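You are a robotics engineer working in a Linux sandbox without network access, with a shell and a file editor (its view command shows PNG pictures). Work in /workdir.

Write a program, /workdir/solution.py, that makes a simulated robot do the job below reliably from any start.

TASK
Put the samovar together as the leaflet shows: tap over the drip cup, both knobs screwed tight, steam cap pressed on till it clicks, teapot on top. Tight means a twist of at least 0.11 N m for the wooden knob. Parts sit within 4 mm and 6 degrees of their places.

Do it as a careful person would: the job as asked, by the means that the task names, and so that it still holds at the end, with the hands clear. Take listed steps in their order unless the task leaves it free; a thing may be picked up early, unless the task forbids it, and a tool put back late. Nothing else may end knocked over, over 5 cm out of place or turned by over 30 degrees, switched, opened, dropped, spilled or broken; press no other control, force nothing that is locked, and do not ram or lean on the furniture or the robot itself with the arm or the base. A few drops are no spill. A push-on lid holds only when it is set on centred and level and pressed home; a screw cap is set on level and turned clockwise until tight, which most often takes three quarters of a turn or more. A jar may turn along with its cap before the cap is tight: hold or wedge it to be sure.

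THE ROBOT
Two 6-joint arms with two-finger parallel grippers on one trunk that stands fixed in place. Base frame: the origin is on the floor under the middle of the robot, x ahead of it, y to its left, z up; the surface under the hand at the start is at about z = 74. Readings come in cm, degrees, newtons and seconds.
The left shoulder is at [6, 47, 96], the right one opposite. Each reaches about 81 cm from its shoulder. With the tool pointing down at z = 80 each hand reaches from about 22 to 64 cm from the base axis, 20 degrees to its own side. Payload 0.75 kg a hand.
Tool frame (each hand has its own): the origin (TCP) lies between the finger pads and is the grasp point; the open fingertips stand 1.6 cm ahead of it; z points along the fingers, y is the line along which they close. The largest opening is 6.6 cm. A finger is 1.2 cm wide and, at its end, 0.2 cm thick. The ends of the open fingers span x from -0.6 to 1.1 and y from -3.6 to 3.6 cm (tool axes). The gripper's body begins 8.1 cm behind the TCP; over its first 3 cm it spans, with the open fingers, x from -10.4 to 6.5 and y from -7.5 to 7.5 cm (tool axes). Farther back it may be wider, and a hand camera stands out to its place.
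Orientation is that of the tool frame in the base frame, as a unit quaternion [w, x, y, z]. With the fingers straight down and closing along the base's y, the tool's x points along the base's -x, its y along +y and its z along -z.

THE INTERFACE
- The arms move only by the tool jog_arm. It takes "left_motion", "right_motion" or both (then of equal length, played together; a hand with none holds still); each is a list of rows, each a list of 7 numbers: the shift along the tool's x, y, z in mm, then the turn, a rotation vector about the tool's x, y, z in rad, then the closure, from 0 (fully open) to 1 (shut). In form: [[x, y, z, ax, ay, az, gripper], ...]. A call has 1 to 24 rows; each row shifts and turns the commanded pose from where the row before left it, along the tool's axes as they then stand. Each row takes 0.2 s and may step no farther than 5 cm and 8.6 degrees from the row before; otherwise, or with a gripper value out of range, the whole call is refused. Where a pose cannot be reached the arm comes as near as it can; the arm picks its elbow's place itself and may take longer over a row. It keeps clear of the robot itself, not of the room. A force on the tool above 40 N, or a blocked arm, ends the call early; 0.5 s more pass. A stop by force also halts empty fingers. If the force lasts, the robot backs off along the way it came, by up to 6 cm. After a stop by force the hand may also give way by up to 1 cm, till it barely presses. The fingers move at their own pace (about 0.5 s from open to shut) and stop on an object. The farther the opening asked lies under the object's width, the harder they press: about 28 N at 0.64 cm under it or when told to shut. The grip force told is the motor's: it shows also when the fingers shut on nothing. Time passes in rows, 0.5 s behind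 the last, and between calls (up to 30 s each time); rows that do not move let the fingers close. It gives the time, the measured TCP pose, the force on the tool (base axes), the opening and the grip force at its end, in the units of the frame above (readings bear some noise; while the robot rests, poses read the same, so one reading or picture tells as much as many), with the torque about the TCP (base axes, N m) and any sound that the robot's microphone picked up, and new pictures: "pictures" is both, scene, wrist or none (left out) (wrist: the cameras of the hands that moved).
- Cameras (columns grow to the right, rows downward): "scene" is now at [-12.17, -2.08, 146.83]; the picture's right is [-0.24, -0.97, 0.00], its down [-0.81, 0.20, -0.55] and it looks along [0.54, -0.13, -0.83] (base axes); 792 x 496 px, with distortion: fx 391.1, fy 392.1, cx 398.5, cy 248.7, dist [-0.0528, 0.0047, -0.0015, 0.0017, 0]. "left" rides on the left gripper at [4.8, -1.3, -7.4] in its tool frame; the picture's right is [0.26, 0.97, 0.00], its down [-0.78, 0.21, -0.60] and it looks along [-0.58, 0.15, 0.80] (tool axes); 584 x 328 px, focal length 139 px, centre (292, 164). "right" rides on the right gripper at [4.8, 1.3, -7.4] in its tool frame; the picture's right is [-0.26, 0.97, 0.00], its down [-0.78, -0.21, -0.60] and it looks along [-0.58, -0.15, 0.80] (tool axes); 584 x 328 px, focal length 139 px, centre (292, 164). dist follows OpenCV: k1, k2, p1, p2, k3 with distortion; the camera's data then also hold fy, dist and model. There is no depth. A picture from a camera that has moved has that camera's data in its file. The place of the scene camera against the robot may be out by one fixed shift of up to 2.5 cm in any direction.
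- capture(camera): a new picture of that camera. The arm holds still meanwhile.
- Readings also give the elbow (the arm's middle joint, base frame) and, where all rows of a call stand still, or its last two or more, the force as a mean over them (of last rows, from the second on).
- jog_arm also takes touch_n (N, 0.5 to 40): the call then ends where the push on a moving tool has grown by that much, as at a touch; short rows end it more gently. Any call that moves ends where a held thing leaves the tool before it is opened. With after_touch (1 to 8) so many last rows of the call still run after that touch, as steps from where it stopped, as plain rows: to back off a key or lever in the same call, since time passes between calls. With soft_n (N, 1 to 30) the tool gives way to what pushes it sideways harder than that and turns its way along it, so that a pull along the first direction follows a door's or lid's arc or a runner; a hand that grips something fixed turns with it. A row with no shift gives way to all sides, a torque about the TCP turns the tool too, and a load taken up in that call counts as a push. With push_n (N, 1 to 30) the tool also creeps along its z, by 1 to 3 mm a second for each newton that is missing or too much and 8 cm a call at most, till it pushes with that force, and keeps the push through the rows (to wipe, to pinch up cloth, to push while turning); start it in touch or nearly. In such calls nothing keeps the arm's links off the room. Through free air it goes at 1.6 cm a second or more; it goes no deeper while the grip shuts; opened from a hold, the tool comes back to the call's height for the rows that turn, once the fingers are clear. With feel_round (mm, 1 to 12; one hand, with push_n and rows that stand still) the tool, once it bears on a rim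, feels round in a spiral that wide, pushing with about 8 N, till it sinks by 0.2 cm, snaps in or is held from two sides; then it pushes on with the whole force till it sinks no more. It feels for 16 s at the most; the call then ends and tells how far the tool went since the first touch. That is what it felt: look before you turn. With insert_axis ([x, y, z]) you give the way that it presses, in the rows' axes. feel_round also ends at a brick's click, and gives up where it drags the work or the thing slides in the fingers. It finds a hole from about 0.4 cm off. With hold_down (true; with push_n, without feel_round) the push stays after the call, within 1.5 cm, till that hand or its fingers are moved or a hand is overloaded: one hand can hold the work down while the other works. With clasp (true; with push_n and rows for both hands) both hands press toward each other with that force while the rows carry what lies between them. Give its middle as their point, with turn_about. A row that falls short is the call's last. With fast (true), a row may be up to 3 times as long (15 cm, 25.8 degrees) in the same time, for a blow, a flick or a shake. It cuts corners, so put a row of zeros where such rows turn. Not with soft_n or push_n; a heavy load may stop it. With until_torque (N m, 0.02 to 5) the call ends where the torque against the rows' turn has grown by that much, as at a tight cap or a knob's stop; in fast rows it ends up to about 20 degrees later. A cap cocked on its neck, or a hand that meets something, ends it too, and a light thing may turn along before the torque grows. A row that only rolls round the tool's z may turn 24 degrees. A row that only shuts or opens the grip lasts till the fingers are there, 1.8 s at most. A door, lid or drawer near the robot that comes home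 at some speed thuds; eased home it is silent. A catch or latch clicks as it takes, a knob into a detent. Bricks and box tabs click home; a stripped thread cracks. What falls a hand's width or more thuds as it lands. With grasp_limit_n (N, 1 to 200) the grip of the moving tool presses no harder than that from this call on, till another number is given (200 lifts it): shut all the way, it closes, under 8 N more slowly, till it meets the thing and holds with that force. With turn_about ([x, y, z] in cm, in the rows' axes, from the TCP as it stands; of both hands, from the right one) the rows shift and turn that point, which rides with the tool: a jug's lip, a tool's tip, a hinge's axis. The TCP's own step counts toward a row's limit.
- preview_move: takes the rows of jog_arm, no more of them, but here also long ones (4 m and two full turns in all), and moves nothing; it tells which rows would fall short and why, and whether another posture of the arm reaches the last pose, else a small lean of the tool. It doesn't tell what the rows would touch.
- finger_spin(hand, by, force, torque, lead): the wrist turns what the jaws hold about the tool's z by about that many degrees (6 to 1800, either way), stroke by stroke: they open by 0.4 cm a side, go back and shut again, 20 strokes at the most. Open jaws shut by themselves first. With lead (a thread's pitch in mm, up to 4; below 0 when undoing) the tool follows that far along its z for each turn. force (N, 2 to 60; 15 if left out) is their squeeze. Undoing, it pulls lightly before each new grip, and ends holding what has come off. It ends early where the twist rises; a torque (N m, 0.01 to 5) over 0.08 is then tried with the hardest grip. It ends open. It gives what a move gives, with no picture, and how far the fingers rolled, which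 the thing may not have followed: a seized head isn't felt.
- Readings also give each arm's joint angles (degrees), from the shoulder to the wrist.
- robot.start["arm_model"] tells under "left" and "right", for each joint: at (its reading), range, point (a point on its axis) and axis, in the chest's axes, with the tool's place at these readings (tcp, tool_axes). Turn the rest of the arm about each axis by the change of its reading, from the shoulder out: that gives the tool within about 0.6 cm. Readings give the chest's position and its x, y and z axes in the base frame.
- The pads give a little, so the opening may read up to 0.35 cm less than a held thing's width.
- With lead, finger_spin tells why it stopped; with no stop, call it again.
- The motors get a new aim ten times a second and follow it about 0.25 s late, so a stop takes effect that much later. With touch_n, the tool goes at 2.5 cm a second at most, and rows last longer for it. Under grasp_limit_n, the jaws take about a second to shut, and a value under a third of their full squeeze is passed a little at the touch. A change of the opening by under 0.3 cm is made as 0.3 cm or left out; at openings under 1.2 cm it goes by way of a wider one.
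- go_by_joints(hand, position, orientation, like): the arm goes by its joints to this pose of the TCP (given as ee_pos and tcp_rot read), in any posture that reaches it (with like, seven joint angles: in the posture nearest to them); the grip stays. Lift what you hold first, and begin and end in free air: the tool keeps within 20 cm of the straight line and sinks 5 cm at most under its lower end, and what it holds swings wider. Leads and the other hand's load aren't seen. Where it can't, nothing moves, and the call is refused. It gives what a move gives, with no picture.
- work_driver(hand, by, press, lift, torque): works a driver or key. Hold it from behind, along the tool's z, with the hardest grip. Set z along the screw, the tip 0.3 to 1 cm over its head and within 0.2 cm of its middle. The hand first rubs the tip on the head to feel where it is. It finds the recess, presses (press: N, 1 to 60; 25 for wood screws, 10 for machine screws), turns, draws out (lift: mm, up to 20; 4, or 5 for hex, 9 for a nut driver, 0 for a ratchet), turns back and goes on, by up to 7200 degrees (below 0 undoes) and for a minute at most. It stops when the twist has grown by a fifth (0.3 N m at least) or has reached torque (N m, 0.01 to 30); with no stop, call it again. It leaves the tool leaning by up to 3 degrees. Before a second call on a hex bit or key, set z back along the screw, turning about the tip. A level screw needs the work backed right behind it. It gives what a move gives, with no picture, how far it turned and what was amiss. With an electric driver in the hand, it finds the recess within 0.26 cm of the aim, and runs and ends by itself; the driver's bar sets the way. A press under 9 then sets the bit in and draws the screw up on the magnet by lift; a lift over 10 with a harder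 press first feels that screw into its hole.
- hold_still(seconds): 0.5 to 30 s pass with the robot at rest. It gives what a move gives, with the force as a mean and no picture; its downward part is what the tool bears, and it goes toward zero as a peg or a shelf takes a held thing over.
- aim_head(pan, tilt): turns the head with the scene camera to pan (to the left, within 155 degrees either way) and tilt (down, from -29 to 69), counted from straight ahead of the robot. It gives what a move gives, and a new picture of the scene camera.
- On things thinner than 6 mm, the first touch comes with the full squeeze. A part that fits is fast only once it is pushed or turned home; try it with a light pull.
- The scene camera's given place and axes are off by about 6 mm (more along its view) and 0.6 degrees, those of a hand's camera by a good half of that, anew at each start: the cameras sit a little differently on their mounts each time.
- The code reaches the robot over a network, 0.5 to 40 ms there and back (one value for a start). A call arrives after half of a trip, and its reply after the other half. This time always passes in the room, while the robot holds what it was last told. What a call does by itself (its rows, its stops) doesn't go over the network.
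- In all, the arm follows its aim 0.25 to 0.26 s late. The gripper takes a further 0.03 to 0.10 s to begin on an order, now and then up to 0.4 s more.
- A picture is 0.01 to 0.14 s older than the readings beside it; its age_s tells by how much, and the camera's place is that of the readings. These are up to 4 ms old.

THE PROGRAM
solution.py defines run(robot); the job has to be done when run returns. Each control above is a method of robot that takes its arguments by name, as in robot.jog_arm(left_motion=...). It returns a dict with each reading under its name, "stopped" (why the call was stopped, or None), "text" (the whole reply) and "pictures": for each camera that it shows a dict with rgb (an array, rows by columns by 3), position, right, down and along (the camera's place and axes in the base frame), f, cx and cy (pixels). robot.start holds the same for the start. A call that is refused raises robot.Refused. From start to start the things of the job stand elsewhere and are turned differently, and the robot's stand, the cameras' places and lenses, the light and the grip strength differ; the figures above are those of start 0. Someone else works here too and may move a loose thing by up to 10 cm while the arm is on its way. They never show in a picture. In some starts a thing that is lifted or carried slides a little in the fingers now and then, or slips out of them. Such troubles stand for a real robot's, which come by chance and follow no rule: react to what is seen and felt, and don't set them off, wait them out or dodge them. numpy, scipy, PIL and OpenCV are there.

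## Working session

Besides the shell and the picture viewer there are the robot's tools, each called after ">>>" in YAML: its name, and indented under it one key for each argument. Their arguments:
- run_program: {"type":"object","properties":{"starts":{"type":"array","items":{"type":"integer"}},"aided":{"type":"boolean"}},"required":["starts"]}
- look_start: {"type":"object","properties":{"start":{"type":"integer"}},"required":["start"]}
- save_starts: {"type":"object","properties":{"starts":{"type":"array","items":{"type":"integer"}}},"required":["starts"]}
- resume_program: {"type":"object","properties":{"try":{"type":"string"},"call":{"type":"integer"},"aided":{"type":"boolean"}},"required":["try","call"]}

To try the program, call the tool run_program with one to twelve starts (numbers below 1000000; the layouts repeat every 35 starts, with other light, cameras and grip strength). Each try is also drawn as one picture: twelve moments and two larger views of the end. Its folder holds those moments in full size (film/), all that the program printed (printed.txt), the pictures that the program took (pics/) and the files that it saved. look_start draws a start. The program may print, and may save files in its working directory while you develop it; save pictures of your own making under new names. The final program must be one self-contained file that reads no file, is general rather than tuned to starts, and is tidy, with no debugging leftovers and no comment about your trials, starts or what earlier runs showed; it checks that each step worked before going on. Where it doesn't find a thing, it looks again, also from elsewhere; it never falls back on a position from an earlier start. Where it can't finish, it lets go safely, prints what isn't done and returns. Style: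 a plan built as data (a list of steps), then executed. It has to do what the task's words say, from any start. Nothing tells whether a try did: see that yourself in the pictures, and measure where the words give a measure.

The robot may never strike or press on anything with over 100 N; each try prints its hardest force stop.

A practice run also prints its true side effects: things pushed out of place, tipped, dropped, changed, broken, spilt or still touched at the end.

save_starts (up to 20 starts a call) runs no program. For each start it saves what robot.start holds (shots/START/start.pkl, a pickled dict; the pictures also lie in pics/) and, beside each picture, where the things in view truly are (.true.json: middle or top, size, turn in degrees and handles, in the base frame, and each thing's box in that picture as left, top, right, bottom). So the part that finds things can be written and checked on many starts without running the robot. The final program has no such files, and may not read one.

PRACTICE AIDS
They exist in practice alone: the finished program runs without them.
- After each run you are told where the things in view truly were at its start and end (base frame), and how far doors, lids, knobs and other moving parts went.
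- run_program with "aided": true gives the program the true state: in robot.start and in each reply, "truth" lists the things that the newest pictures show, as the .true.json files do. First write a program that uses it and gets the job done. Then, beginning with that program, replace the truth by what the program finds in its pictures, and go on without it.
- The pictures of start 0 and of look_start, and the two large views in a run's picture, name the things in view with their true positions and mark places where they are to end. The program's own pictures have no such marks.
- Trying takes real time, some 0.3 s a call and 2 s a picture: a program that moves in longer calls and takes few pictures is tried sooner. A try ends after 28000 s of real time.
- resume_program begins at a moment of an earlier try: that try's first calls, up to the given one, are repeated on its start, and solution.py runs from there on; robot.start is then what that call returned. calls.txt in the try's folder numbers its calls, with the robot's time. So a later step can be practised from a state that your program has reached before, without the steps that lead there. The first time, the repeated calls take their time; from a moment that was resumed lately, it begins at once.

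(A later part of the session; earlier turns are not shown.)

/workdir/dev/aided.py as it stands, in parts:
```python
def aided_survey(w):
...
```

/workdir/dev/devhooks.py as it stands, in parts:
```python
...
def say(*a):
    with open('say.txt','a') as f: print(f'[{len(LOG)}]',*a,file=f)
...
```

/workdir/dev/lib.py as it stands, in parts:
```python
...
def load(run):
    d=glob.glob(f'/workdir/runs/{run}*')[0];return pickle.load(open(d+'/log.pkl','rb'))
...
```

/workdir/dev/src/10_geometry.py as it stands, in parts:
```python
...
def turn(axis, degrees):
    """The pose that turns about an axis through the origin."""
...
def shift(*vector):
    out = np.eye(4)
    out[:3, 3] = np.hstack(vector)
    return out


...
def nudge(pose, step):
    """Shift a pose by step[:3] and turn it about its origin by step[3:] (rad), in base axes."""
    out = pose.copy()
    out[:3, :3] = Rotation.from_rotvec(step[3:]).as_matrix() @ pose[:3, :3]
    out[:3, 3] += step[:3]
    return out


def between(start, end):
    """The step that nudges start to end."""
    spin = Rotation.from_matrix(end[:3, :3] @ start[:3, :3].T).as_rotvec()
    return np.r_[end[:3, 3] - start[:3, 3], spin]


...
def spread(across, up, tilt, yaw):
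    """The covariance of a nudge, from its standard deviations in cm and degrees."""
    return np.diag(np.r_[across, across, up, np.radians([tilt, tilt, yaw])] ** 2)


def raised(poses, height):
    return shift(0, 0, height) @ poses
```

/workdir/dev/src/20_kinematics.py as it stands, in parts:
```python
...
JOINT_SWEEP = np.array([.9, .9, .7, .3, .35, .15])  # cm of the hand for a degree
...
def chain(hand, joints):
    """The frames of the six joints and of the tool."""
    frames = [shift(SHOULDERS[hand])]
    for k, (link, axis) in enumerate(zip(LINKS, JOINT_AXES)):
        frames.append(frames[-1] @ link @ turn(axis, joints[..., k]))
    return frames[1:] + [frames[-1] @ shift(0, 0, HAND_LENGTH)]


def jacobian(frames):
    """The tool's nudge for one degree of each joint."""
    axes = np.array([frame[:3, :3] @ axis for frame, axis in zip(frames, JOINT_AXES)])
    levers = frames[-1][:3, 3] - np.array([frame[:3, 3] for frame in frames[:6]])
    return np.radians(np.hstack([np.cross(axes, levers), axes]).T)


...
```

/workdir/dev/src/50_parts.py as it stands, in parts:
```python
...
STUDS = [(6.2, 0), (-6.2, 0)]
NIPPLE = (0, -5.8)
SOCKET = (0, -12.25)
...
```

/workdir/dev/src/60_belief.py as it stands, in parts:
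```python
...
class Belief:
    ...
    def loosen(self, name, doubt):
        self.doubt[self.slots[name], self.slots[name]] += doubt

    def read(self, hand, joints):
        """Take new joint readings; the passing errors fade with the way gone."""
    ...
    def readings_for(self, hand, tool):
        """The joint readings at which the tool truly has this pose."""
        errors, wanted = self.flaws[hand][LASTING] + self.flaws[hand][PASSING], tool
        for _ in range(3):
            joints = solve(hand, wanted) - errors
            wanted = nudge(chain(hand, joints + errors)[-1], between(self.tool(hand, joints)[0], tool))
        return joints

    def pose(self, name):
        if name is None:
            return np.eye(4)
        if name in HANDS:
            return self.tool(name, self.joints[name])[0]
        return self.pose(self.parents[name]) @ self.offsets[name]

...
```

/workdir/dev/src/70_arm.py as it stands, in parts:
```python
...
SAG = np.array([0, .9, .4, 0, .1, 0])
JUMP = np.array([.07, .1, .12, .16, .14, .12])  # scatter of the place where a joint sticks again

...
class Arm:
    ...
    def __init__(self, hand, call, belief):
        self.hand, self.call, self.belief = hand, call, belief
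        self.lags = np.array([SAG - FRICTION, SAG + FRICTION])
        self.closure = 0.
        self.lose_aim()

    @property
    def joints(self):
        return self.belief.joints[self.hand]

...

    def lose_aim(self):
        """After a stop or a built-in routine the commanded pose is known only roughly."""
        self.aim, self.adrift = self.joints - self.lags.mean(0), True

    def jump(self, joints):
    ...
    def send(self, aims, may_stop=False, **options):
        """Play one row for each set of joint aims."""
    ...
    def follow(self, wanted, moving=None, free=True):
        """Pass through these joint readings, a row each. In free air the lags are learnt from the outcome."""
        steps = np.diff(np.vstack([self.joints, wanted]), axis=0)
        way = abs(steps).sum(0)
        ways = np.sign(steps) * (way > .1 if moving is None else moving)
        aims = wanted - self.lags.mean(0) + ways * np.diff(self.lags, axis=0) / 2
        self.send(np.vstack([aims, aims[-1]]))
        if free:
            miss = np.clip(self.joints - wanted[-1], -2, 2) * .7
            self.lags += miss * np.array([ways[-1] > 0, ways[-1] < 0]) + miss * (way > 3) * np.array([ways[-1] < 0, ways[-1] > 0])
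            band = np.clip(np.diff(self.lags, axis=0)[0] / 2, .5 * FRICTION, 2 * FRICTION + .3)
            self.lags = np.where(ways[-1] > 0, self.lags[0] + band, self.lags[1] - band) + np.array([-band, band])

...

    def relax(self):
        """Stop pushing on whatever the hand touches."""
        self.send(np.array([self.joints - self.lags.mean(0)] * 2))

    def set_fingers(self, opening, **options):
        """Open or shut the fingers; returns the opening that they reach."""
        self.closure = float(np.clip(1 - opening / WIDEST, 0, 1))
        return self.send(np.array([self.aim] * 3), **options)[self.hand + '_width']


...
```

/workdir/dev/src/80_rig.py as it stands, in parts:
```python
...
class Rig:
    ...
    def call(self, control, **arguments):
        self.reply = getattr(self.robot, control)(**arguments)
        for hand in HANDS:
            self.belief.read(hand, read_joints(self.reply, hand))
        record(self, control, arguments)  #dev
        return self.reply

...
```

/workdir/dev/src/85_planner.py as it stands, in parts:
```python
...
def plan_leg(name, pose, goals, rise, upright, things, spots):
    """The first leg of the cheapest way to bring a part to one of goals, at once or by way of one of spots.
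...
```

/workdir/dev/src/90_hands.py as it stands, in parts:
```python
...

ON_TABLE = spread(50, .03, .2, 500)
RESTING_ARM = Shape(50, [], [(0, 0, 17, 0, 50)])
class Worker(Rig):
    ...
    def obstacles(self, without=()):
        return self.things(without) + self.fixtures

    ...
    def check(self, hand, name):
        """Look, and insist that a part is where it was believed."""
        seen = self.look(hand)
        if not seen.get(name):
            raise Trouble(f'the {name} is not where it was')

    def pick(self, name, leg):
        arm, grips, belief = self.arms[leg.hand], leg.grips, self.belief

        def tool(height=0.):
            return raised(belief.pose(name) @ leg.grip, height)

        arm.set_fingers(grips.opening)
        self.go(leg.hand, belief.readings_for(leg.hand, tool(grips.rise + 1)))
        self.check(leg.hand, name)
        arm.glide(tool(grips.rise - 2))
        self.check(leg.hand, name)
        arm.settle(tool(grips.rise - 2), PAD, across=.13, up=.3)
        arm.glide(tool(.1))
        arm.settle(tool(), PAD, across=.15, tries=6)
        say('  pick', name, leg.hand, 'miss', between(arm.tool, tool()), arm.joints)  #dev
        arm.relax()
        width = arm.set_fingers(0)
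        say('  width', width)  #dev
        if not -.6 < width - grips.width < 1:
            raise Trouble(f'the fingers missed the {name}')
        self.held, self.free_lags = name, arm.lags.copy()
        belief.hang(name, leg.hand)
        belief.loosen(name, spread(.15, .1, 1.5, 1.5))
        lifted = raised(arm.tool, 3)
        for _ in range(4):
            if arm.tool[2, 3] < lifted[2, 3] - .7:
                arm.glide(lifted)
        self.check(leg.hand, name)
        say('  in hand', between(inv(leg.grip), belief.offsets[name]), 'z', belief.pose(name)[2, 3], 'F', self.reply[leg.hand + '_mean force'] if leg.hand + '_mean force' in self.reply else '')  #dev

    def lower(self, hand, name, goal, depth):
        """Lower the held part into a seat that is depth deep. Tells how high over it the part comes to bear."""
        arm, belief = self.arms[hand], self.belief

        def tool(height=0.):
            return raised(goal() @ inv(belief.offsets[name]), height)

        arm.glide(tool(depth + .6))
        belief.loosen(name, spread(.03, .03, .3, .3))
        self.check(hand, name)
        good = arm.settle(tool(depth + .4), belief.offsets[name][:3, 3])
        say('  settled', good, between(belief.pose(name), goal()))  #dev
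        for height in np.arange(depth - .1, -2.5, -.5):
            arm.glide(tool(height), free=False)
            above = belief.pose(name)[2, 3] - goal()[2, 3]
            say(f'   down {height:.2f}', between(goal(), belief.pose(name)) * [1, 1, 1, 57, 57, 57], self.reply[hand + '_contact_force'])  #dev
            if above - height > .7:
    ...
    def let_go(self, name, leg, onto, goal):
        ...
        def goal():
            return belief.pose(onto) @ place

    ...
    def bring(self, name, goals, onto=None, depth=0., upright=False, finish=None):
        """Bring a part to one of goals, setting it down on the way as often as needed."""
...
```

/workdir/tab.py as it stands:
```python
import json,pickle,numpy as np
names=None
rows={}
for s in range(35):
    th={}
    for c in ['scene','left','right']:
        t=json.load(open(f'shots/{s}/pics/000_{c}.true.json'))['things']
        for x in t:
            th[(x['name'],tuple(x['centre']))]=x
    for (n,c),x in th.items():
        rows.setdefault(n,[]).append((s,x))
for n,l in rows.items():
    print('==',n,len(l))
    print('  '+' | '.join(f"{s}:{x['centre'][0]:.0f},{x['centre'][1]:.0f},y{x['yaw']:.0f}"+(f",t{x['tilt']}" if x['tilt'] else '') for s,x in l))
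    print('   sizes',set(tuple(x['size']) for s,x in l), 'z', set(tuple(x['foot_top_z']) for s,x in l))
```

```bash
cd /workdir/dev; for f in devhooks.py aided.py e6.py e7.py show.sh build.sh lib.py mont.py calls.py a6.py; do echo "### $f"; cat $f; done; python3 /workdir/tab.py | cut -c1-220 | head -40
```

```text
### devhooks.py
import pickle,sys,traceback
np.set_printoptions(precision=2,suppress=True,linewidth=200)
LOG=[];VIEWS=[];TRUTH={}
TN={'samovar foot':'foot','ash pan':'ash pan','iron grate':'grate','samovar urn':'urn','tap key':'tap key','ring lid':'ring lid','wooden knob':'knob','steam cap':'steam cap','samovar crown':'crown','small teapot':'teapot','small teapot lid':'teapot lid','key block':'key block'}
TOFF={'foot':[0,5.9,0],'urn':[0,3.5,0],'teapot':[-.5,0,0]}
TH={'foot':6.2,'ash pan':2,'grate':2.8,'urn':17.8,'tap key':6.3,'ring lid':3.4,'knob':3.6,'steam cap':2.1,'crown':4.5,'teapot':7.9,'teapot lid':3.3,'key block':2.2}
def say(*a):
    with open('say.txt','a') as f: print(f'[{len(LOG)}]',*a,file=f)
def tpose(t):
    n=TN[t['name']]
    if t['tilt']>45: return shift(t['centre'])@turn(Z,t['yaw'])@turn(Y,t['tilt'])@shift(0,0,-TH[n]/2)
    return shift(t['centre'])@turn(Z,t['yaw'])@shift(TOFF.get(n,[0,0,0]))@shift(0,0,-TH[n]/2)
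def record(rig,control,arguments):
    r=rig.reply;LOG.append((control,arguments if control!='jog_arm' else None,{**{k:v for k,v in r.items() if k!='arm_model'},'aims':{h:a.aim for h,a in getattr(rig,'arms',{}).items()}}))
    if r['stopped']: say('STOPPED',control,r['stopped'])
    for l in r['text'].split('\n'):
        if 'sound' in l or 'hear' in l or 'microphone' in l: say('SOUND',l)
def record_shot(rig,shot):
    rig.reply={**rig.reply,**shot};record(rig,'capture',None)
def true_of(rig,name):
    n='knob' if 'knob' in name else name
    c=[t for t in rig.reply.get('truth',[]) if TN.get(t['name'])==n]
    if c: return min(c,key=lambda t:norm(tpose(t)[:3,3]-rig.belief.pose(name)[:3,3]))
def overlay(p,shape,pose,n=300,screens=()):
    half=max(shape.radius,shape.height/2)*1.15+.8
    c=pose[:3,3]+pose[:3,2]*shape.height*.6;o=p.pose[:3,3]
    z=unit(c-o);d=norm(c-o);x=unit(np.cross(p.pose[:3,1],z));y=np.cross(z,x)
    u=np.linspace(-half,half,n);U,V=np.meshgrid(u,u)
    im=cv2.remap(p.rgb,p.project(c+U[...,None]*x+V[...,None]*y).astype(np.float32),None,cv2.INTER_CUBIC)
    im=np.clip(255*(np.maximum(im,0)/255)**.75,0,255).astype(np.uint8)
    P,px,nr,ti=placed_marks(p,shape,pose,screens)
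    if len(P):
        off,pl=edge_offsets(p,px,nr,ti,1.5,.7)
        for Q,a,b in zip(P-o,off,pl):
            uv=(np.array([Q@x,Q@y])/(Q@z)*d/half+1)*(n-1)/2
            cv2.circle(im,tuple(np.rint(np.clip(uv,-999,999)*4).astype(int)),5,(0,0,255) if b>.3 and abs(a)<.7 else (255,0,0),-1,cv2.LINE_AA,2)
    return im
def trace_spot(rig,picture,camera,name,shape,screens,pose,step,share,seen,count,surprise,good):
    t=true_of(rig,name) if name not in HANDS else None
    d=norm(pose[:3,3]-picture.pose[:3,3])
    say('    spot',name.ljust(11),'ok ' if good else 'BAD',f'd{d:.0f} sh{share:.2f} n{seen}/{count} sur{surprise:.1f}',step[:3],np.degrees(step[3:]).round(1),'' if t is None else f"true-fit {tpose(t)[:3,3]-pose[:3,3]} yaw {wrap(t['yaw']-heading(pose[:3,0])):.0f} tilt {t['tilt']}")
    VIEWS.append((len(LOG),name,camera,picture.pose.copy(),pose.copy(),[(n,rig.belief.pose(n)) for n in rig.known if n!=name],good,share))
def dump():
    pickle.dump((LOG,VIEWS),open('log.pkl','wb'))
### aided.py
def aided_survey(w):
    for h in HANDS:
        w.calibrate(h,w.robot.start['pictures'][h]);w.arms[h].jump(PARKED[h])
    w.call('aim_head',pan=0,tilt=50);k=0
    for t in w.reply['truth']:
        n=TN.get(t['name'])
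        if n=='knob': n=('first knob','second knob')[k];k+=1
        if n:
            w.belief.enter(n,tpose(t),spread(.4,.03,.2,.1 if PARTS[n].is_round and t['tilt']<45 else 3));w.known.append(n)
        elif t['name']=='leaflet':
            w.fixtures.append((Shape(27,[],[(x,0,9.6,0,27) for x in np.arange(-14,15,4)]),shift(t['centre'][:2],74)@turn(Z,t['yaw'])))
    x=w.belief.pose('key block')[0,3]-11 if 'key block' in w.known else 25
    w.table=np.array([[x,-62],[90,-62],[90,62],[x,62]],np.float32)
def run(robot):
    w=Worker(robot)
    try: experiment(w)
    except Exception as e:
        say(traceback.format_exc());print('ERR',repr(e))
    dump()
### e6.py
def screw(w,name,leg,goal):
    a=w.arms[leg.hand];a.relax()
    for k in range(2):
        r=w.call('finger_spin',hand=leg.hand,by=720,force=15,torque=.16,lead=1.)
        say('SPIN',[l for l in r['text'].split('\n') if not l.startswith(('left_','right_','chest','head'))],between(goal(),w.belief.pose(name))[:3],r[leg.hand+'_width'])
    a.lose_aim()
def press(w,name,leg,goal):
    a=w.arms[leg.hand]
    for k in range(4):
        r=a.send(np.array([a.aim]*6),may_stop=True,push_n=8+6*k)
        say('PRESS',[l for l in r['text'].split('\n') if not l.startswith(('left_','right_','chest','head'))],between(goal(),w.belief.pose(name))[:3],r[leg.hand+'_contact_force'])
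    a.lose_aim()
def experiment(w):
    aided_survey(w);B=w.belief
    w.bring('foot',(shift(40,0,74)@turn(Z,-90))[None])
    rounds=turn(Z,np.arange(0,30,15))
    w.bring('ash pan',B.pose('foot')@shift(0,0,1.7)@rounds,'foot',4.5)
    w.bring('grate',B.pose('foot')@shift(0,0,3.8)@rounds,'foot',2.4)
    w.bring('urn',(B.pose('foot')@shift(0,0,4.7))[None],'foot',1.5)
    w.bring('tap key',B.pose('urn')@shift(*SOCKET,4.1)@turn(Z,[0,180]),'urn',2.4)
    w.bring('ring lid',(B.pose('urn')@shift(0,0,12.96))[None],'urn',4.84)
    w.bring('first knob',B.pose('ring lid')@shift(*STUDS[0],1)@rounds,'ring lid',.67,True,screw)
    w.bring('second knob',B.pose('ring lid')@shift(*STUDS[1],1)@rounds,'ring lid',.67,True,screw)
    w.bring('steam cap',B.pose('ring lid')@shift(*NIPPLE,1)@rounds,'ring lid',.84,False,press)
    w.bring('crown',B.pose('ring lid')@shift(0,0,3.4)@rounds,'urn',1.44)
    w.bring('teapot',(B.pose('crown')[None]*0+shift(B.pose('crown')[:3,3])@turn(Z,-90)@shift(0,0,3.19)),'crown',1.3)
    w.bring('teapot lid',B.pose('teapot')@shift(0,0,7.3)@rounds,'teapot',.6)
### e7.py
def experiment(w):
    aided_survey(w);B=w.belief;name='foot'
    leg=plan_leg(name,B.pose(name),(shift(40,0,74)@turn(Z,-90))[None],3,False,w.obstacles([name]),[])
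    arm,grips=w.arms[leg.hand],leg.grips;h=leg.hand
    tool=lambda z=0:raised(B.pose(name)@leg.grip,z)
    arm.set_fingers(grips.opening);w.go(h,B.readings_for(h,tool(5)));w.look(h);arm.glide(tool(2.5));w.look(h);arm.settle(tool(2.5),PAD,.15,.3);arm.glide(tool(.1));arm.settle(tool(),PAD,.15);arm.relax();arm.set_fingers(0)
    T0=chain(h,arm.joints)[-1];sag=arm.lags.mean(0);say('sag',sag,arm.joints)
    def cmd(d,n=4):
        q=solve(h,shift(d)@T0)-sag;r=arm.send(np.vstack([np.linspace(arm.aim,q,n+1)[1:],[q]*3]),may_stop=True)
        F=np.r_[r.get(h+'_mean force',r[h+'_contact_force']),np.array(r[h+'_wrist_torque'])*100];tau=np.degrees(jacobian(chain(h,arm.joints))).T@F/100
        say(np.array(d),'at',between(T0,chain(h,arm.joints)[-1])*[1,1,1,57,57,57],'lag',arm.joints-q-sag,'F',F[:3],'tau',tau)
        return r['stopped']
    for z in (1,2,3,4,5,6,7,8):
        if cmd([0,0,z]): break
    cmd([0,0,3.])
    d=np.r_[[40,0]-B.pose(name)[:2,3],0]
    for s in np.arange(2,norm(d)+2,2): cmd(unit(d)*s+Z*3)
    cmd(d);arm.set_fingers(2.6);arm.glide(raised(arm.tool,5))
### show.sh
#!/bin/bash
# show.sh [run glob] [grep -v pattern] : condensed log of the latest (or given) run
d=$(ls -d /workdir/runs/${1:-}* | tail -1); echo $d
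grep -v -E "${2:-spot|inch}" $d/say.txt | grep -v -E '^ +(~|\^)' | cut -c1-${3:-150}
### build.sh
#!/bin/bash
# dev build: all modules + hooks + optional experiment file
cd /workdir/dev
{ for f in src/*.py; do cat $f; echo; echo; done; cat devhooks.py; [ -n "$1" ] && cat "$@"; } > /workdir/solution.py
python3 -c "import ast;ast.parse(open('/workdir/solution.py').read())"
### lib.py
import glob,sys
for f in sorted(glob.glob('/workdir/dev/src/*.py'))+['/workdir/dev/devhooks.py']: exec(compile(open(f).read(),f,'exec'))
from mont import montage
def say(*a): pass
SH={n:(KNOB if n=='knob' else PARTS[n].shape) for n in TN.values()}
def load(run):
    d=glob.glob(f'/workdir/runs/{run}*')[0];return pickle.load(open(d+'/log.pkl','rb'))
def mask(p,tool,w):
    for hull, side in itertools.product(FINGER_HULLS, (1, -1)):
        c=apply(tool,(np.array(hull)+Y*w/2)*[1,side,1]);cv2.fillConvexPoly(p.free,cv2.convexHull(np.clip(p.project(c),-3e3,3e3).astype(np.int32)),0)
    p.free=cv2.erode(p.free,np.ones((5,5)));p.free[285:]=0
def truecam(r,h,P0,mount,skip=()):
    p=Picture(r['pictures'][h],P0.copy());mask(p,P0@inv(mount),r[h+'_width'])
    A=[(SH[TN[t['name']]],tpose(t),t) for t in r['truth'] if t['name'] in TN]
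    T=[(s,g) for s,g,t in A if t['tilt'] in (0,92) and norm(g[:3,3]-P0[:3,3])<60 and TN[t['name']] not in skip]
    def marks():
        L=[placed_marks(p,s,g,[(a,b) for a,b,_ in A if b is not g]) for s,g in T];return [np.concatenate(x) for x in zip(*L)]
    if not T or len(marks()[0])<60: return None
    for reach,blur in ((9,2.5),(7,2.),(5,1.5),(4,1.5),(3,1.),(2,.7),(1.5,.7),(1.5,.7)):
        P,px,nr,ti=marks();off,pl=edge_offsets(p,px,nr,ti,reach,blur);J=-pixel_slopes(p,P,nr,p.pose[:3,3]);e=off*.4
        for _ in range(5):
            w=pl/(1+(e/(.3*reach))**2)**2;H=J.T*w@J+np.diag([1,1,1,300,300,300]);d=np.linalg.solve(H,J.T*w@off);e=off-J@d
        p.pose=nudge(p.pose,d)
    return p.pose,(pl*np.exp(-(e/.8)**2)).mean(),len(P),H
def mounts(LOGV,start):
    r=pickle.load(open(f'/workdir/shots/{start%35}/start.pkl','rb'))
    M={}
    for i,name,camera,cp,pose,_,_,_ in LOGV:
        if name in HANDS: M[name]=inv(pose)@cp
    return M
### mont.py
import pickle,sys,cv2,numpy as np
def montage(ims,cols,out='/workdir/v.png'):
    h=max(i.shape[0] for i in ims);w=max(i.shape[1] for i in ims)
    ims=[np.pad(i,((0,h-i.shape[0]),(0,w-i.shape[1]),(0,0))) for i in ims]
    while len(ims)%cols: ims.append(np.zeros_like(ims[0]))
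    cv2.imwrite(out,np.vstack([np.hstack(ims[i:i+cols]) for i in range(0,len(ims),cols)])[:,:,::-1])
def recam(pic,c,half,n=400,gain=1.0):
    "virtual pinhole view aimed at c, +-half cm wide, z up"
    o=np.array(pic['position']);Rc=np.array([pic['right'],pic['down'],pic['along']])
    z=c-o;d=np.linalg.norm(z);z=z/d
    up=np.array([0,0,1.])-0.3*Rc[1]*-1
    x=np.cross(z,up);x/=np.linalg.norm(x);y=np.cross(z,x)
    u=np.linspace(-half,half,n);U,V=np.meshgrid(u,u)
    P=(z*d+U[...,None]*x+V[...,None]*y)@Rc.T
    mx=(pic['f']*P[...,0]/P[...,2]+pic['cx']).astype(np.float32);my=(pic['f']*P[...,1]/P[...,2]+pic['cy']).astype(np.float32)
    im=cv2.remap(pic['rgb'],mx,my,cv2.INTER_CUBIC)
    return np.clip(255*(im/255.)**(1/gain),0,255).astype(np.uint8)
### calls.py
exec(open('lib.py').read())
L,V=load(sys.argv[1]);h=sys.argv[2];a,b=int(sys.argv[3]),int(sys.argv[4])
for i,(c,arg,r) in list(enumerate(L,1))[a-1:b]:
    if c!='capture': print(i,c,r['time'],r[h+'_ee_pos'],read_joints(r,h).round(1),'F',r[h+'_contact_force'],r[h+'_wrist_torque'],'w',r[h+'_width'],r[h+'_grasp_force'],(r['stopped'] or '')[:60])
### a6.py
exec(open('lib.py').read())
L,V=load(sys.argv[1]);M=mounts(V,0);done=set()
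for i,name,camera,cp,pose,_,_,_ in V:
    if name in HANDS or i in done or camera=='scene': continue
    done.add(i);h=camera.split()[0];r=L[i-1][2];o=truecam(r,h,cp,M[h])
    if o is None: continue
    q=read_joints(r,h);qt=solve(h,o[0]@inv(M[h]));e=between(chain(h,q)[-1],o[0]@inv(M[h]))
    print(i,h[0],q.round(0),'w',r[h+'_width'],'dq',qt-q,'err',e[:3],np.degrees(e[3:]),f'{o[1]:.2f}',o[2])Traceback (most recent call last):
  File "/workdir/tab.py", line 7, in <module>
    t=json.load(open(f'shots/{s}/pics/000_{c}.true.json'))['things']
                ~~~~^^^^^^^^^^^^^^^^^^^^^^^^^^^^^^^^^^^^^
FileNotFoundError: [Errno 2] No such file or directory: 'shots/0/pics/000_scene.true.json'
```

View /workdir/start0/pics/000_scene.png

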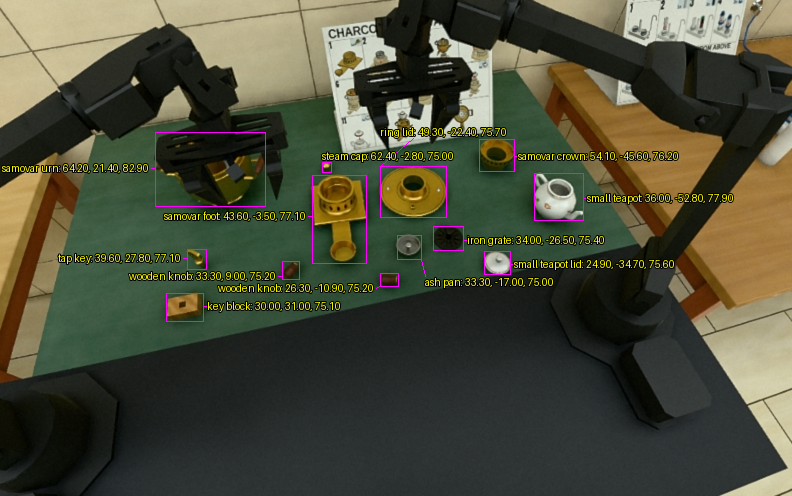

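```bash
cd /workdir; python3 tab.py | cut -c1-230; ls runs; ls *.png; ls runs/001*/pics 2>/dev/null
```

```text
== samovar foot 35
  0:44,-4,y-94 | 1:57,9,y-105 | 2:50,-3,y-88 | 3:47,-2,y-112 | 4:58,12,y-77 | 5:46,1,y-85 | 6:49,4,y-103 | 7:41,2,y-82 | 8:64,14,y123 | 9:58,12,y-89 | 10:47,6,y-96 | 11:43,-4,y-90 | 12:46,2,y-92 | 13:53,1,y-90 | 14:38,11,y-90 | 15
   sizes {(12.0, 23.8, 6.2)} z {(74.0, 80.2)}
== ash pan 35
  0:33,-17,y45 | 1:46,-10,y-101 | 2:33,-12,y178 | 3:40,-18,y-112 | 4:36,1,y161 | 5:26,-23,y78 | 6:39,-9,y88 | 7:62,3,y79 | 8:39,-34,y58 | 9:40,-27,y-159 | 10:26,-6,y49 | 11:61,1,y-16 | 12:35,-14,y84 | 13:37,-18,y-28 | 14:30,-3,y-6
   sizes {(5.2, 5.2, 2.0)} z {(74.0, 76.0)}
== iron grate 35
  0:34,-26,y-90 | 1:38,-10,y163 | 2:37,-24,y-104 | 3:37,-27,y103 | 4:28,-16,y-56 | 5:37,-24,y-71 | 6:41,-18,y-151 | 7:36,-19,y154 | 8:43,4,y151 | 9:40,-14,y-15 | 10:36,-12,y115 | 11:36,-18,y61 | 12:34,-28,y-99 | 13:45,-19,y-88 | 1
   sizes {(6.7, 6.7, 2.8)} z {(74.0, 76.8)}
== samovar urn 35
  0:64,21,y72 | 1:56,36,y89 | 2:50,20,y-12 | 3:60,28,y-149 | 4:54,39,y-173 | 5:69,27,y148 | 6:59,33,y123 | 7:51,27,y-176 | 8:69,45,y-163 | 9:59,36,y104 | 10:54,34,y-76 | 11:55,30,y114 | 12:63,28,y143 | 13:69,28,y158 | 14:61,36,y14
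   sizes {(25.0, 23.8, 17.8)} z {(74.0, 91.8)}
== ring lid 35
  0:49,-22,y-106 | 1:61,-12,y-173 | 2:51,-21,y-88 | 3:54,-26,y95 | 4:52,-7,y99 | 5:56,-19,y-99 | 6:60,-18,y-103 | 7:52,-17,y-104 | 8:68,-12,y94 | 9:60,-12,y-167 | 10:52,-14,y-91 | 11:52,-25,y12 | 12:50,-16,y-99 | 13:62,-18,y-43 | 
   sizes {(16.2, 16.2, 3.4)} z {(74.0, 77.4)}
== samovar crown 35
  0:54,-46,y-54 | 1:65,-36,y-162 | 2:55,-39,y-33 | 3:53,-44,y-100 | 4:52,-24,y113 | 5:52,-40,y-47 | 6:62,-37,y-98 | 7:51,-36,y-123 | 8:62,-38,y4 | 9:57,-30,y-125 | 10:55,-31,y55 | 11:52,-42,y-165 | 12:53,-38,y-84 | 13:65,-47,y157 
   sizes {(8.6, 8.4, 4.5)} z {(74.0, 78.5)}
== small teapot 35
  0:36,-53,y-168 | 1:44,-44,y-88 | 2:33,-42,y-105 | 3:38,-47,y-74 | 4:35,-32,y117 | 5:36,-42,y-131 | 6:47,-47,y-55 | 7:36,-42,y112 | 8:49,-39,y-90 | 9:37,-36,y179 | 10:33,-37,y156 | 11:38,-53,y-65 | 12:32,-46,y-49 | 13:50,-40,y-76
   sizes {(15.4, 8.8, 7.9)} z {(74.0, 81.9)}
== small teapot lid 35
  0:25,-35,y122 | 1:46,-27,y-70 | 2:25,-24,y157 | 3:27,-16,y125 | 4:48,-44,y104 | 5:28,-4,y-112 | 6:38,-30,y24 | 7:30,-28,y5 | 8:44,-12,y16 | 9:37,-3,y154 | 10:30,-22,y-82 | 11:35,-37,y-37 | 12:26,-31,y-103 | 13:38,-30,y-97 | 14:2
   sizes {(5.6, 5.6, 3.3)} z {(74.0, 77.3)}
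== tap key 35
  0:40,28,y54 | 1:40,46,y-66 | 2:30,23,y121 | 3:36,12,y-43 | 4:33,48,y40 | 5:39,15,y-49 | 6:31,5,y154 | 7:42,46,y-52 | 8:50,50,y-4 | 9:34,32,y-30 | 10:33,49,y-77 | 11:30,43,y80 | 12:24,41,y-166 | 13:49,44,y40 | 14:35,52,y-88 | 15:
   sizes {(3.2, 1.8, 6.3)} z {(74.0, 80.3)}
== wooden knob 70
  0:33,9,y133,t92 | 0:26,-11,y72,t92 | 1:35,14,y-108,t92 | 1:36,52,y-8,t92 | 2:22,-6,y-169,t92 | 2:30,10,y43,t92 | 3:34,22,y122,t92 | 3:29,19,y63,t92 | 4:31,22,y-166,t92 | 4:28,15,y-142,t92 | 5:32,13,y-119,t92 | 5:26,-12,y-147,t92
   sizes {(2.5, 2.5, 3.6)} z {(73.9, 76.6)}
== steam cap 35
  0:62,-3,y96 | 1:56,-24,y-2 | 2:24,-14,y35 | 3:30,-5,y-16 | 4:41,19,y122 | 5:26,24,y178 | 6:32,-14,y-27 | 7:30,21,y130 | 8:40,-4,y54 | 9:30,-10,y27 | 10:27,-14,y129 | 11:52,7,y15 | 12:33,12,y-70 | 13:33,-10,y-51 | 14:33,21,y-91 |
   sizes {(1.9, 1.9, 2.1)} z {(74.0, 76.1)}
== key block 34
  0:30,31,y-90 | 1:40,41,y-90 | 2:30,31,y-90 | 3:30,31,y-90 | 4:30,41,y-90 | 5:30,36,y-90 | 6:35,36,y-90 | 7:30,36,y-90 | 8:40,41,y-90 | 9:35,41,y-90 | 10:30,41,y-90 | 11:30,31,y-90 | 12:30,36,y-90 | 13:40,36,y-90 | 14:25,46,y-90 
   sizes {(6.0, 4.0, 2.2)} z {(74.0, 76.2)}
== leaflet 8
  5:78,-22,y-90 | 7:78,-29,y-99 | 10:74,-17,y-91 | 12:78,-18,y-97 | 14:72,-18,y-82 | 15:76,-44,y-74 | 24:73,-18,y-96 | 31:75,-15,y-90
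   sizes {(42.0, 19.3, 26.5)} z {(74.0, 100.5)}
002_start1
004_start10
005_start10
006_start10
007_start10
007_start45
008_start10
008_start16
009_start10
009_start16
009_start3
010_start7
011_start7
012_start7
013_start2
014_start2
015_start2
v.png
```

```bash
cd /workdir; ls runs/004_start10 runs/004_start10/pics runs/002_start1 runs/002_start1/pics; python3 - <<'E'
import json
t=json.load(open('shots/0/pics/000_scene.true.json'))
print(t.keys())
for x in t['things']: print(x)
E
```

```text
runs/002_start1:
pics

runs/002_start1/pics:
000_left.json
000_left.png
000_right.json
000_right.png
000_scene.json
000_scene.png

runs/004_start10:
calls.txt
film
film.png
pics
printed.txt
solution.py

runs/004_start10/pics:
000_left.json
000_left.png
000_right.json
000_right.png
000_scene.json
000_scene.png
003_scene.json
003_scene.png
004_right.json
004_right.png
005_right.json
005_right.png
006_right.json
006_right.png
008_right.json
008_right.png
009_right.json
009_right.png
010_right.json
010_right.png
011_right.json
011_right.png
dict_keys(['time_s', 'things'])
{'name': 'samovar foot', 'centre': [43.6, -3.5, 77.1], 'size': [12.0, 23.8, 6.2], 'yaw': -94.0, 'tilt': 0, 'foot_top_z': [74.0, 80.2], 'box': [312, 175, 366, 263]}
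{'name': 'ash pan', 'centre': [33.3, -17.0, 75.0], 'size': [5.2, 5.2, 2.0], 'yaw': 45.0, 'tilt': 0, 'foot_top_z': [74.0, 76.0], 'box': [397, 235, 421, 259]}
{'name': 'iron grate', 'centre': [34.0, -26.5, 75.4], 'size': [6.7, 6.7, 2.8], 'yaw': -90.0, 'tilt': 0, 'foot_top_z': [74.0, 76.8], 'box': [433, 226, 463, 250]}
{'name': 'samovar urn', 'centre': [64.2, 21.4, 82.9], 'size': [25.0, 23.8, 17.8], 'yaw': 72.0, 'tilt': 0, 'foot_top_z': [74.0, 91.8], 'box': [155, 132, 265, 206]}
{'name': 'ring lid', 'centre': [49.3, -22.4, 75.7], 'size': [16.2, 16.2, 3.4], 'yaw': -106.0, 'tilt': 0, 'foot_top_z': [74.0, 77.4], 'box': [380, 166, 446, 217]}
{'name': 'samovar crown', 'centre': [54.1, -45.6, 76.2], 'size': [8.6, 8.4, 4.5], 'yaw': -54.0, 'tilt': 0, 'foot_top_z': [74.0, 78.5], 'box': [479, 139, 514, 171]}
{'name': 'small teapot', 'centre': [36.0, -52.8, 77.9], 'size': [15.4, 8.8, 7.9], 'yaw': -168.0, 'tilt': 0, 'foot_top_z': [74.0, 81.9], 'box': [534, 173, 583, 220]}
{'name': 'small teapot lid', 'centre': [24.9, -34.7, 75.6], 'size': [5.6, 5.6, 3.3], 'yaw': 122.0, 'tilt': 0, 'foot_top_z': [74.0, 77.3], 'box': [484, 251, 510, 274]}
{'name': 'tap key', 'centre': [39.6, 27.8, 77.1], 'size': [3.2, 1.8, 6.3], 'yaw': 54.0, 'tilt': 0, 'foot_top_z': [74.0, 80.3], 'box': [187, 249, 206, 269]}
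{'name': 'wooden knob', 'centre': [33.3, 9.0, 75.2], 'size': [2.5, 2.5, 3.6], 'yaw': 133.0, 'tilt': 92, 'foot_top_z': [73.9, 76.6], 'box': [282, 261, 299, 279]}
{'name': 'wooden knob', 'centre': [26.3, -10.9, 75.2], 'size': [2.5, 2.5, 3.6], 'yaw': 72.0, 'tilt': 92, 'foot_top_z': [73.9, 76.6], 'box': [380, 273, 398, 286]}
{'name': 'steam cap', 'centre': [62.4, -2.8, 75.0], 'size': [1.9, 1.9, 2.1], 'yaw': 96.0, 'tilt': 0, 'foot_top_z': [74.0, 76.1], 'box': [322, 162, 331, 172]}
{'name': 'key block', 'centre': [30.0, 31.0, 75.1], 'size': [6.0, 4.0, 2.2], 'yaw': -90.0, 'tilt': 0, 'foot_top_z': [74.0, 76.2], 'box': [166, 293, 203, 321]}
```

```bash
cd /workdir; python3 - <<'E'
import sys; sys.path.insert(0,'dev')
import cv2,numpy as np
ims=[cv2.imread(f'runs/004_start10/pics/{n}_right.png') for n in ('004','005','006','008','009','010','011')]
ims.append(np.zeros_like(ims[0]))
cv2.imwrite('v.png',np.vstack([np.hstack(ims[i:i+2]) for i in range(0,8,2)]))
E
```

```text
(no output)
```

View /workdir/v.png

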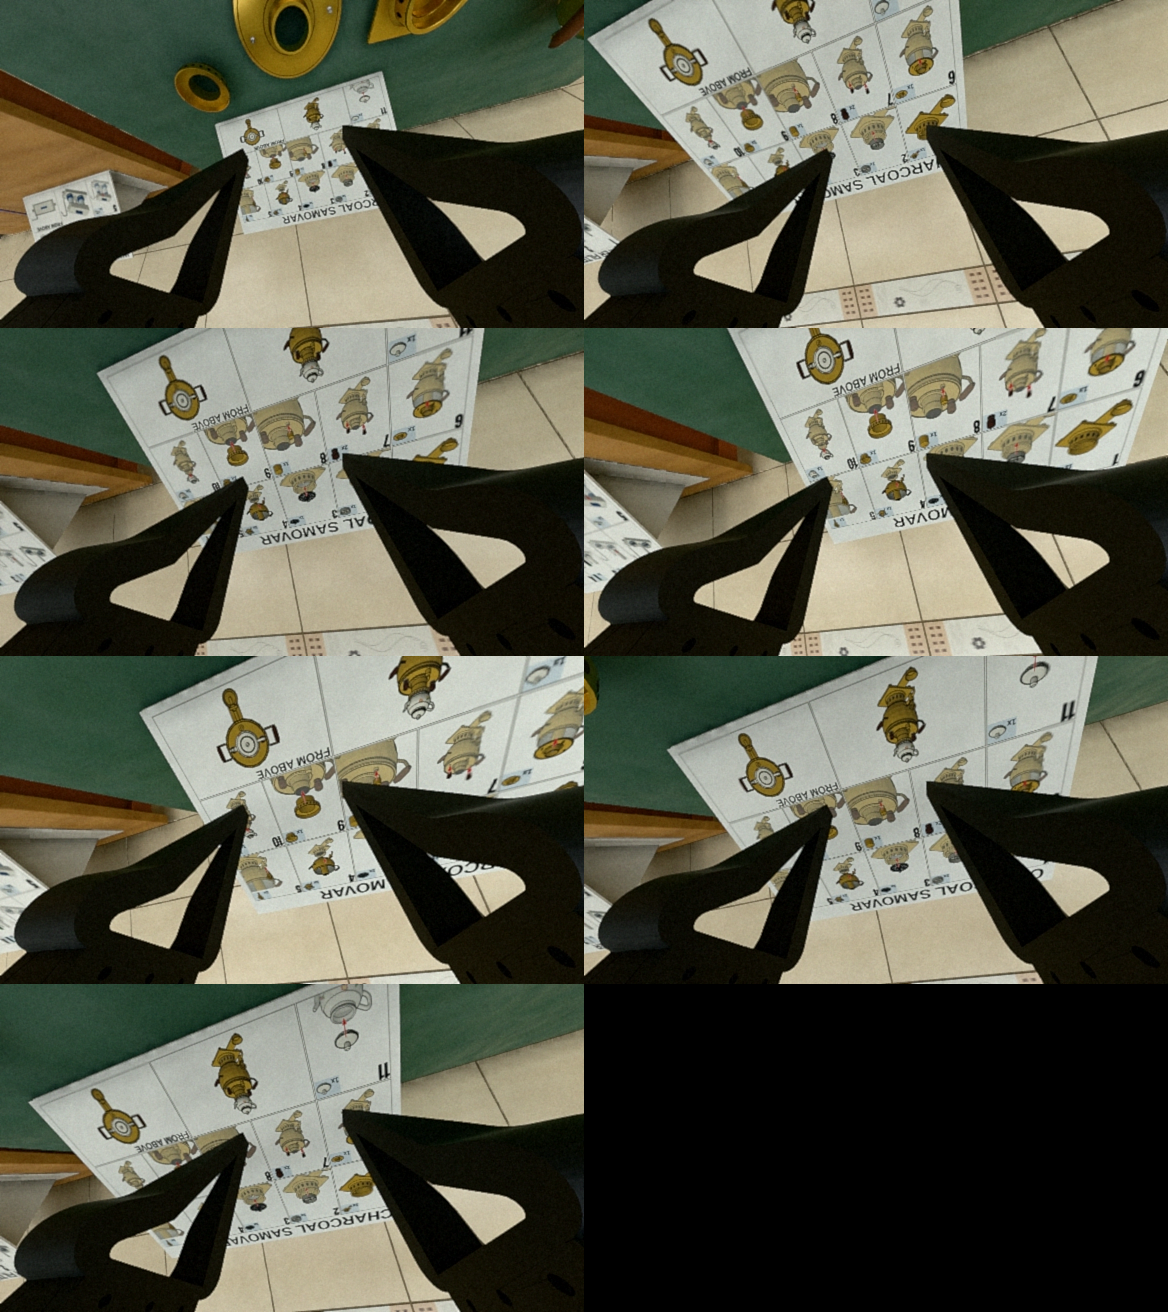

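```bash
cd /workdir; python3 - <<'E'
import cv2,numpy as np
def crop(n,x,y,h):
    im=cv2.imread(f'runs/004_start10/pics/{n}_right.png');c=im[max(y-h,0):y+h,max(x-h,0):x+h][::-1,::-1]
    return cv2.resize(c,(420,420),interpolation=cv2.INTER_LANCZOS4)
a=[crop('009',245,70,50),crop('006',185,60,45),crop('005',100,55,45),crop('010',318,70,45),crop('011',250,110,45),crop('006',305,40,40)]
cv2.imwrite('v.png',np.vstack([np.hstack(a[:3]),np.hstack(a[3:])]))
E
```

```text
(no output)
```

View /workdir/v.png

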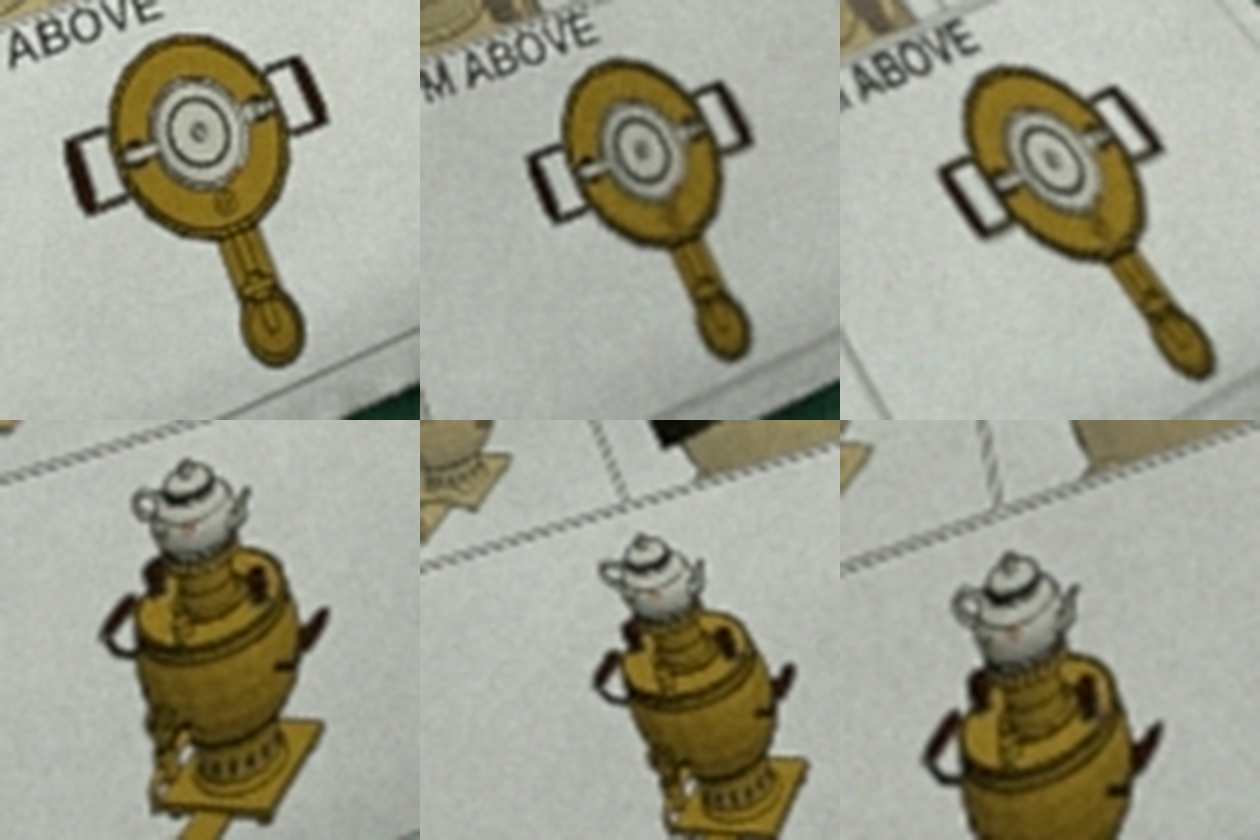

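```bash
cd /workdir/dev
python3 - <<'E'
import re
p='src/70_arm.py';s=open(p).read()
s=s.replace('''JUMP = np''','''STIFFNESS = np.array([.85, 1.1, .9, .45, 1., .16])  # N m for a degree
JUMP = np''')
s=s.replace('''        self.closure = 0.
        self.lose_aim()
''','''        self.closure = self.load = 0.
        self.lose_aim()
''')
s=s.replace('''    def lose_aim(self):
        """After a stop or a built-in routine the commanded pose is known only roughly."""
        self.aim, self.adrift = self.joints - self.lags.mean(0), True
''','''    def aims_for(self, wanted):
        """The aims that hold the arm at these readings while it bears its load (N; below 0 it presses down)."""
        levers = np.array([jacobian(chain(self.hand, joints))[2] for joints in wanted]) * np.degrees(.01)
        return wanted - self.lags.mean(0) + self.load * levers / STIFFNESS

    def lose_aim(self):
        """After a stop or a built-in routine the commanded pose is known only roughly."""
        self.aim, self.adrift = self.joints, True
''')
s=s.replace("aims = wanted - self.lags.mean(0) + ways * np.diff(self.lags, axis=0) / 2","aims = self.aims_for(wanted) + ways * np.diff(self.lags, axis=0) / 2")
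s=s.replace('''    def relax(self):
        """Stop pushing on whatever the hand touches."""
        self.send(np.array([self.joints - self.lags.mean(0)] * 2))
''','''    def bear(self, load, joints=None):
        """Change smoothly to bearing this load, where the arm is or at the given readings."""
        self.load = load
        aim = self.aims_for([self.joints if joints is None else joints])[0]
        rows = min(int(norm((aim - self.aim) * JOINT_SWEEP) / .7) + 1, 22)
        self.send(np.vstack([np.linspace(self.aim, aim, rows + 1)[1:], aim, aim]))
''')
open(p,'w').write(s)
p='src/90_hands.py';s=open(p).read()
s=s.replace('''    def pick(self, name, leg):
        arm''','''    def grasp(self, name, leg):
        arm''')
s=s.replace("        arm.relax()\n        width","        arm.bear(0)\n        width")
s=s.replace('''        belief.loosen(name, spread(.15, .1, 1.5, 1.5))
        lifted = raised(arm.tool, 3)
''','''        belief.loosen(name, spread(.15, .1, 1.5, 1.5))

    def drag(self, name, leg):
        """Slide a part that is too heavy to lift over the table, bearing some of its weight."""
        self.grasp(name, leg)
        arm, belief = self.arms[leg.hand], self.belief
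        arm.bear(4)
        for _ in range(2):
            start, step = belief.pose(name), between(belief.pose(name), leg.goal) * [1, 1, 0, 0, 0, 1]
            count = int(max(norm(step[:2]), 15 * abs(step[5])) / .6) + 1
            poses = [nudge(start, step * share) @ inv(belief.offsets[name]) for share in np.arange(1, count + 1) / count]
            wanted = np.array([belief.readings_for(leg.hand, pose) for pose in poses])
            for piece in np.array_split(wanted, count // 12 + 1):
                arm.send(arm.aims_for(piece))
                say('  drag', between(leg.goal, belief.pose(name)) * [1, 1, 1, 57, 57, 57], self.reply[leg.hand + '_width'])  #dev
        self.let_go(name, leg, None, leg.goal)
        self.check(leg.hand, name)

    def pick(self, name, leg):
        self.grasp(name, leg)
        arm, belief = self.arms[leg.hand], self.belief
        lifted = raised(arm.tool, 3)
        arm.bear(WEIGHTS.get(name, 0))
''')
s=s.replace('''        arm.relax()
        arm.set_fingers(min''','''        arm.bear(0)
        arm.set_fingers(min''')
s=s.replace("ON_TABLE =","WEIGHTS = {'urn': 4, 'ring lid': 1.5, 'teapot': 1.5}\nON_TABLE =")
s=s.replace('''        say('  in hand\'''','''        weigh(self, leg.hand, name)  #dev
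        say('  in hand\'''')
open(p,'w').write(s)
E
cat > e6.py <<'E'
def brief(r): return [l for l in r['text'].split('\n') if not l.startswith(('left_','right_','chest','head','time'))]
def weigh(w,h,name):
    if name not in ('urn','ring lid','teapot','crown','grate'): return
    a=w.arms[h];q=a.joints.copy();out=[]
    for s in (1,-1,1,-1):
        d=np.array([1,-1,-1,1,-1,1])*s*(1 if s>0 else 0)*2.
        a.follow(np.linspace(a.joints,q+d,6)[1:]);r=w.call('hold_still',seconds=.6)
        out.append(np.r_[a.joints-a.aim,r.get(h+'_mean force',r[h+'_contact_force'])])
        say('   weigh',out[-1])
    say('  WEIGH',name,'lag',np.mean(out,0)[:6],'free',w.free_lags.mean(0),'F',np.mean(out,0)[6:],'levers',jacobian(chain(h,q))[2]*.573,'band',np.diff(a.lags,axis=0)/2,np.diff(w.free_lags,axis=0)/2)
def screw(w,name,leg,goal):
    a=w.arms[leg.hand];a.bear(0)
    for k in range(2):
        r=w.call('finger_spin',hand=leg.hand,by=720,force=15,torque=.16,lead=1.)
        say('SPIN',brief(r),between(goal(),w.belief.pose(name))[:3],r[leg.hand+'_width'])
    a.lose_aim()
def press(w,name,leg,goal):
    a=w.arms[leg.hand];q=a.joints.copy()
    for f in (3,6,9,12,15,18,22):
        a.bear(-f,q);r=w.reply
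        say('PRESS',f,brief(r),between(goal(),w.belief.pose(name))*[1,1,1,57,57,57],r[leg.hand+'_contact_force'])
        if 'click' in r['text']: break
    a.bear(0,q)
def experiment(w):
    aided_survey(w);B=w.belief
    w.drag('foot',plan_leg('foot',B.pose('foot'),(shift(40,0,74)@turn(Z,-90))[None],3,False,w.obstacles(['foot']),[]))
    rounds=turn(Z,np.arange(0,30,15))
    w.bring('ash pan',B.pose('foot')@shift(0,0,1.7)@rounds,'foot',4.5)
    w.bring('grate',B.pose('foot')@shift(0,0,3.8)@rounds,'foot',2.4)
    w.bring('urn',(B.pose('foot')@shift(0,0,4.7))[None],'foot',1.5)
    w.bring('tap key',B.pose('urn')@shift(*SOCKET,4.1)@turn(Z,[0,180]),'urn',2.4)
    w.bring('ring lid',(B.pose('urn')@shift(0,0,12.96))[None],'urn',4.84)
    w.bring('first knob',B.pose('ring lid')@shift(*STUDS[0],1)@rounds,'ring lid',.67,True,screw)
    w.bring('second knob',B.pose('ring lid')@shift(*STUDS[1],1)@rounds,'ring lid',.67,True,screw)
    w.bring('steam cap',B.pose('ring lid')@shift(*NIPPLE,1)@rounds,'ring lid',.84,False,press)
    w.bring('crown',B.pose('ring lid')@shift(0,0,3.4)@rounds,'urn',1.44)
    w.bring('teapot',(B.pose('crown')[None]*0+shift(B.pose('crown')[:3,3])@turn(Z,-90)@shift(0,0,3.19)),'crown',1.3)
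    w.bring('teapot lid',B.pose('teapot')@shift(0,0,7.3)@rounds,'teapot',.6)
E
./build.sh aided.py e6.py
```

```text
(no output)
```

>>> run_program:
  starts: [2]
  aided: true

```text
start 2: the program ran to its end; ended at 236 s after 159 calls; force stops 0; side effects: sam key is still touched; picture: runs/016_start2/film.png
truly, at the start (base frame, cm): samovar foot middle [49.6, -2.6, 77.1], turned -88.0 degrees; ash pan middle [32.8, -11.9, 75.0], turned 178.0 degrees; iron grate middle [36.8, -23.7, 75.4], turned -104.0 degrees; samovar urn middle [50.0, 19.9, 82.9], turned -12.0 degrees; ring lid middle [50.8, -21.4, 75.7], turned -88.0 degrees; samovar crown middle [54.7, -38.9, 76.2], turned -33.0 degrees; small teapot middle [33.4, -41.8, 77.9], turned -105.0 degrees; small teapot lid middle [25.4, -24.1, 75.6], turned 157.0 degrees; tap key middle [29.8, 22.7, 77.1], turned 121.0 degrees; wooden knob middle [22.4, -5.9, 75.2], turned -169.0 degrees; wooden knob middle [30.1, 10.4, 75.2], turned 43.0 degrees; steam cap middle [24.3, -13.5, 75.0], turned 35.0 degrees; key block middle [30.0, 31.0, 75.1], turned -90.0 degrees
truly, at the end (base frame, cm): samovar foot middle [35.2, 0.2, 77.1], turned -91.0 degrees; samovar urn middle [37.0, 1.3, 88.2], turned -95.0 degrees; ring lid middle [50.8, -21.4, 75.7], turned -88.0 degrees; samovar crown middle [54.7, -38.9, 76.2], turned -33.0 degrees; small teapot middle [33.4, -41.8, 77.9], turned -105.0 degrees; small teapot lid middle [25.4, -24.1, 75.6], turned 157.0 degrees; tap key middle [28.8, 1.4, 88.7], turned 86.0 degrees; wooden knob middle [22.4, -5.9, 75.2], turned -169.0 degrees; wooden knob middle [30.1, 10.4, 75.2], turned 43.0 degrees; steam cap middle [24.3, -13.5, 75.0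], turned 35.0 degrees; key block middle [30.0, 31.0, 75.1], turned -90.0 degrees
ERR Trouble('the tap key is not where it was')
```

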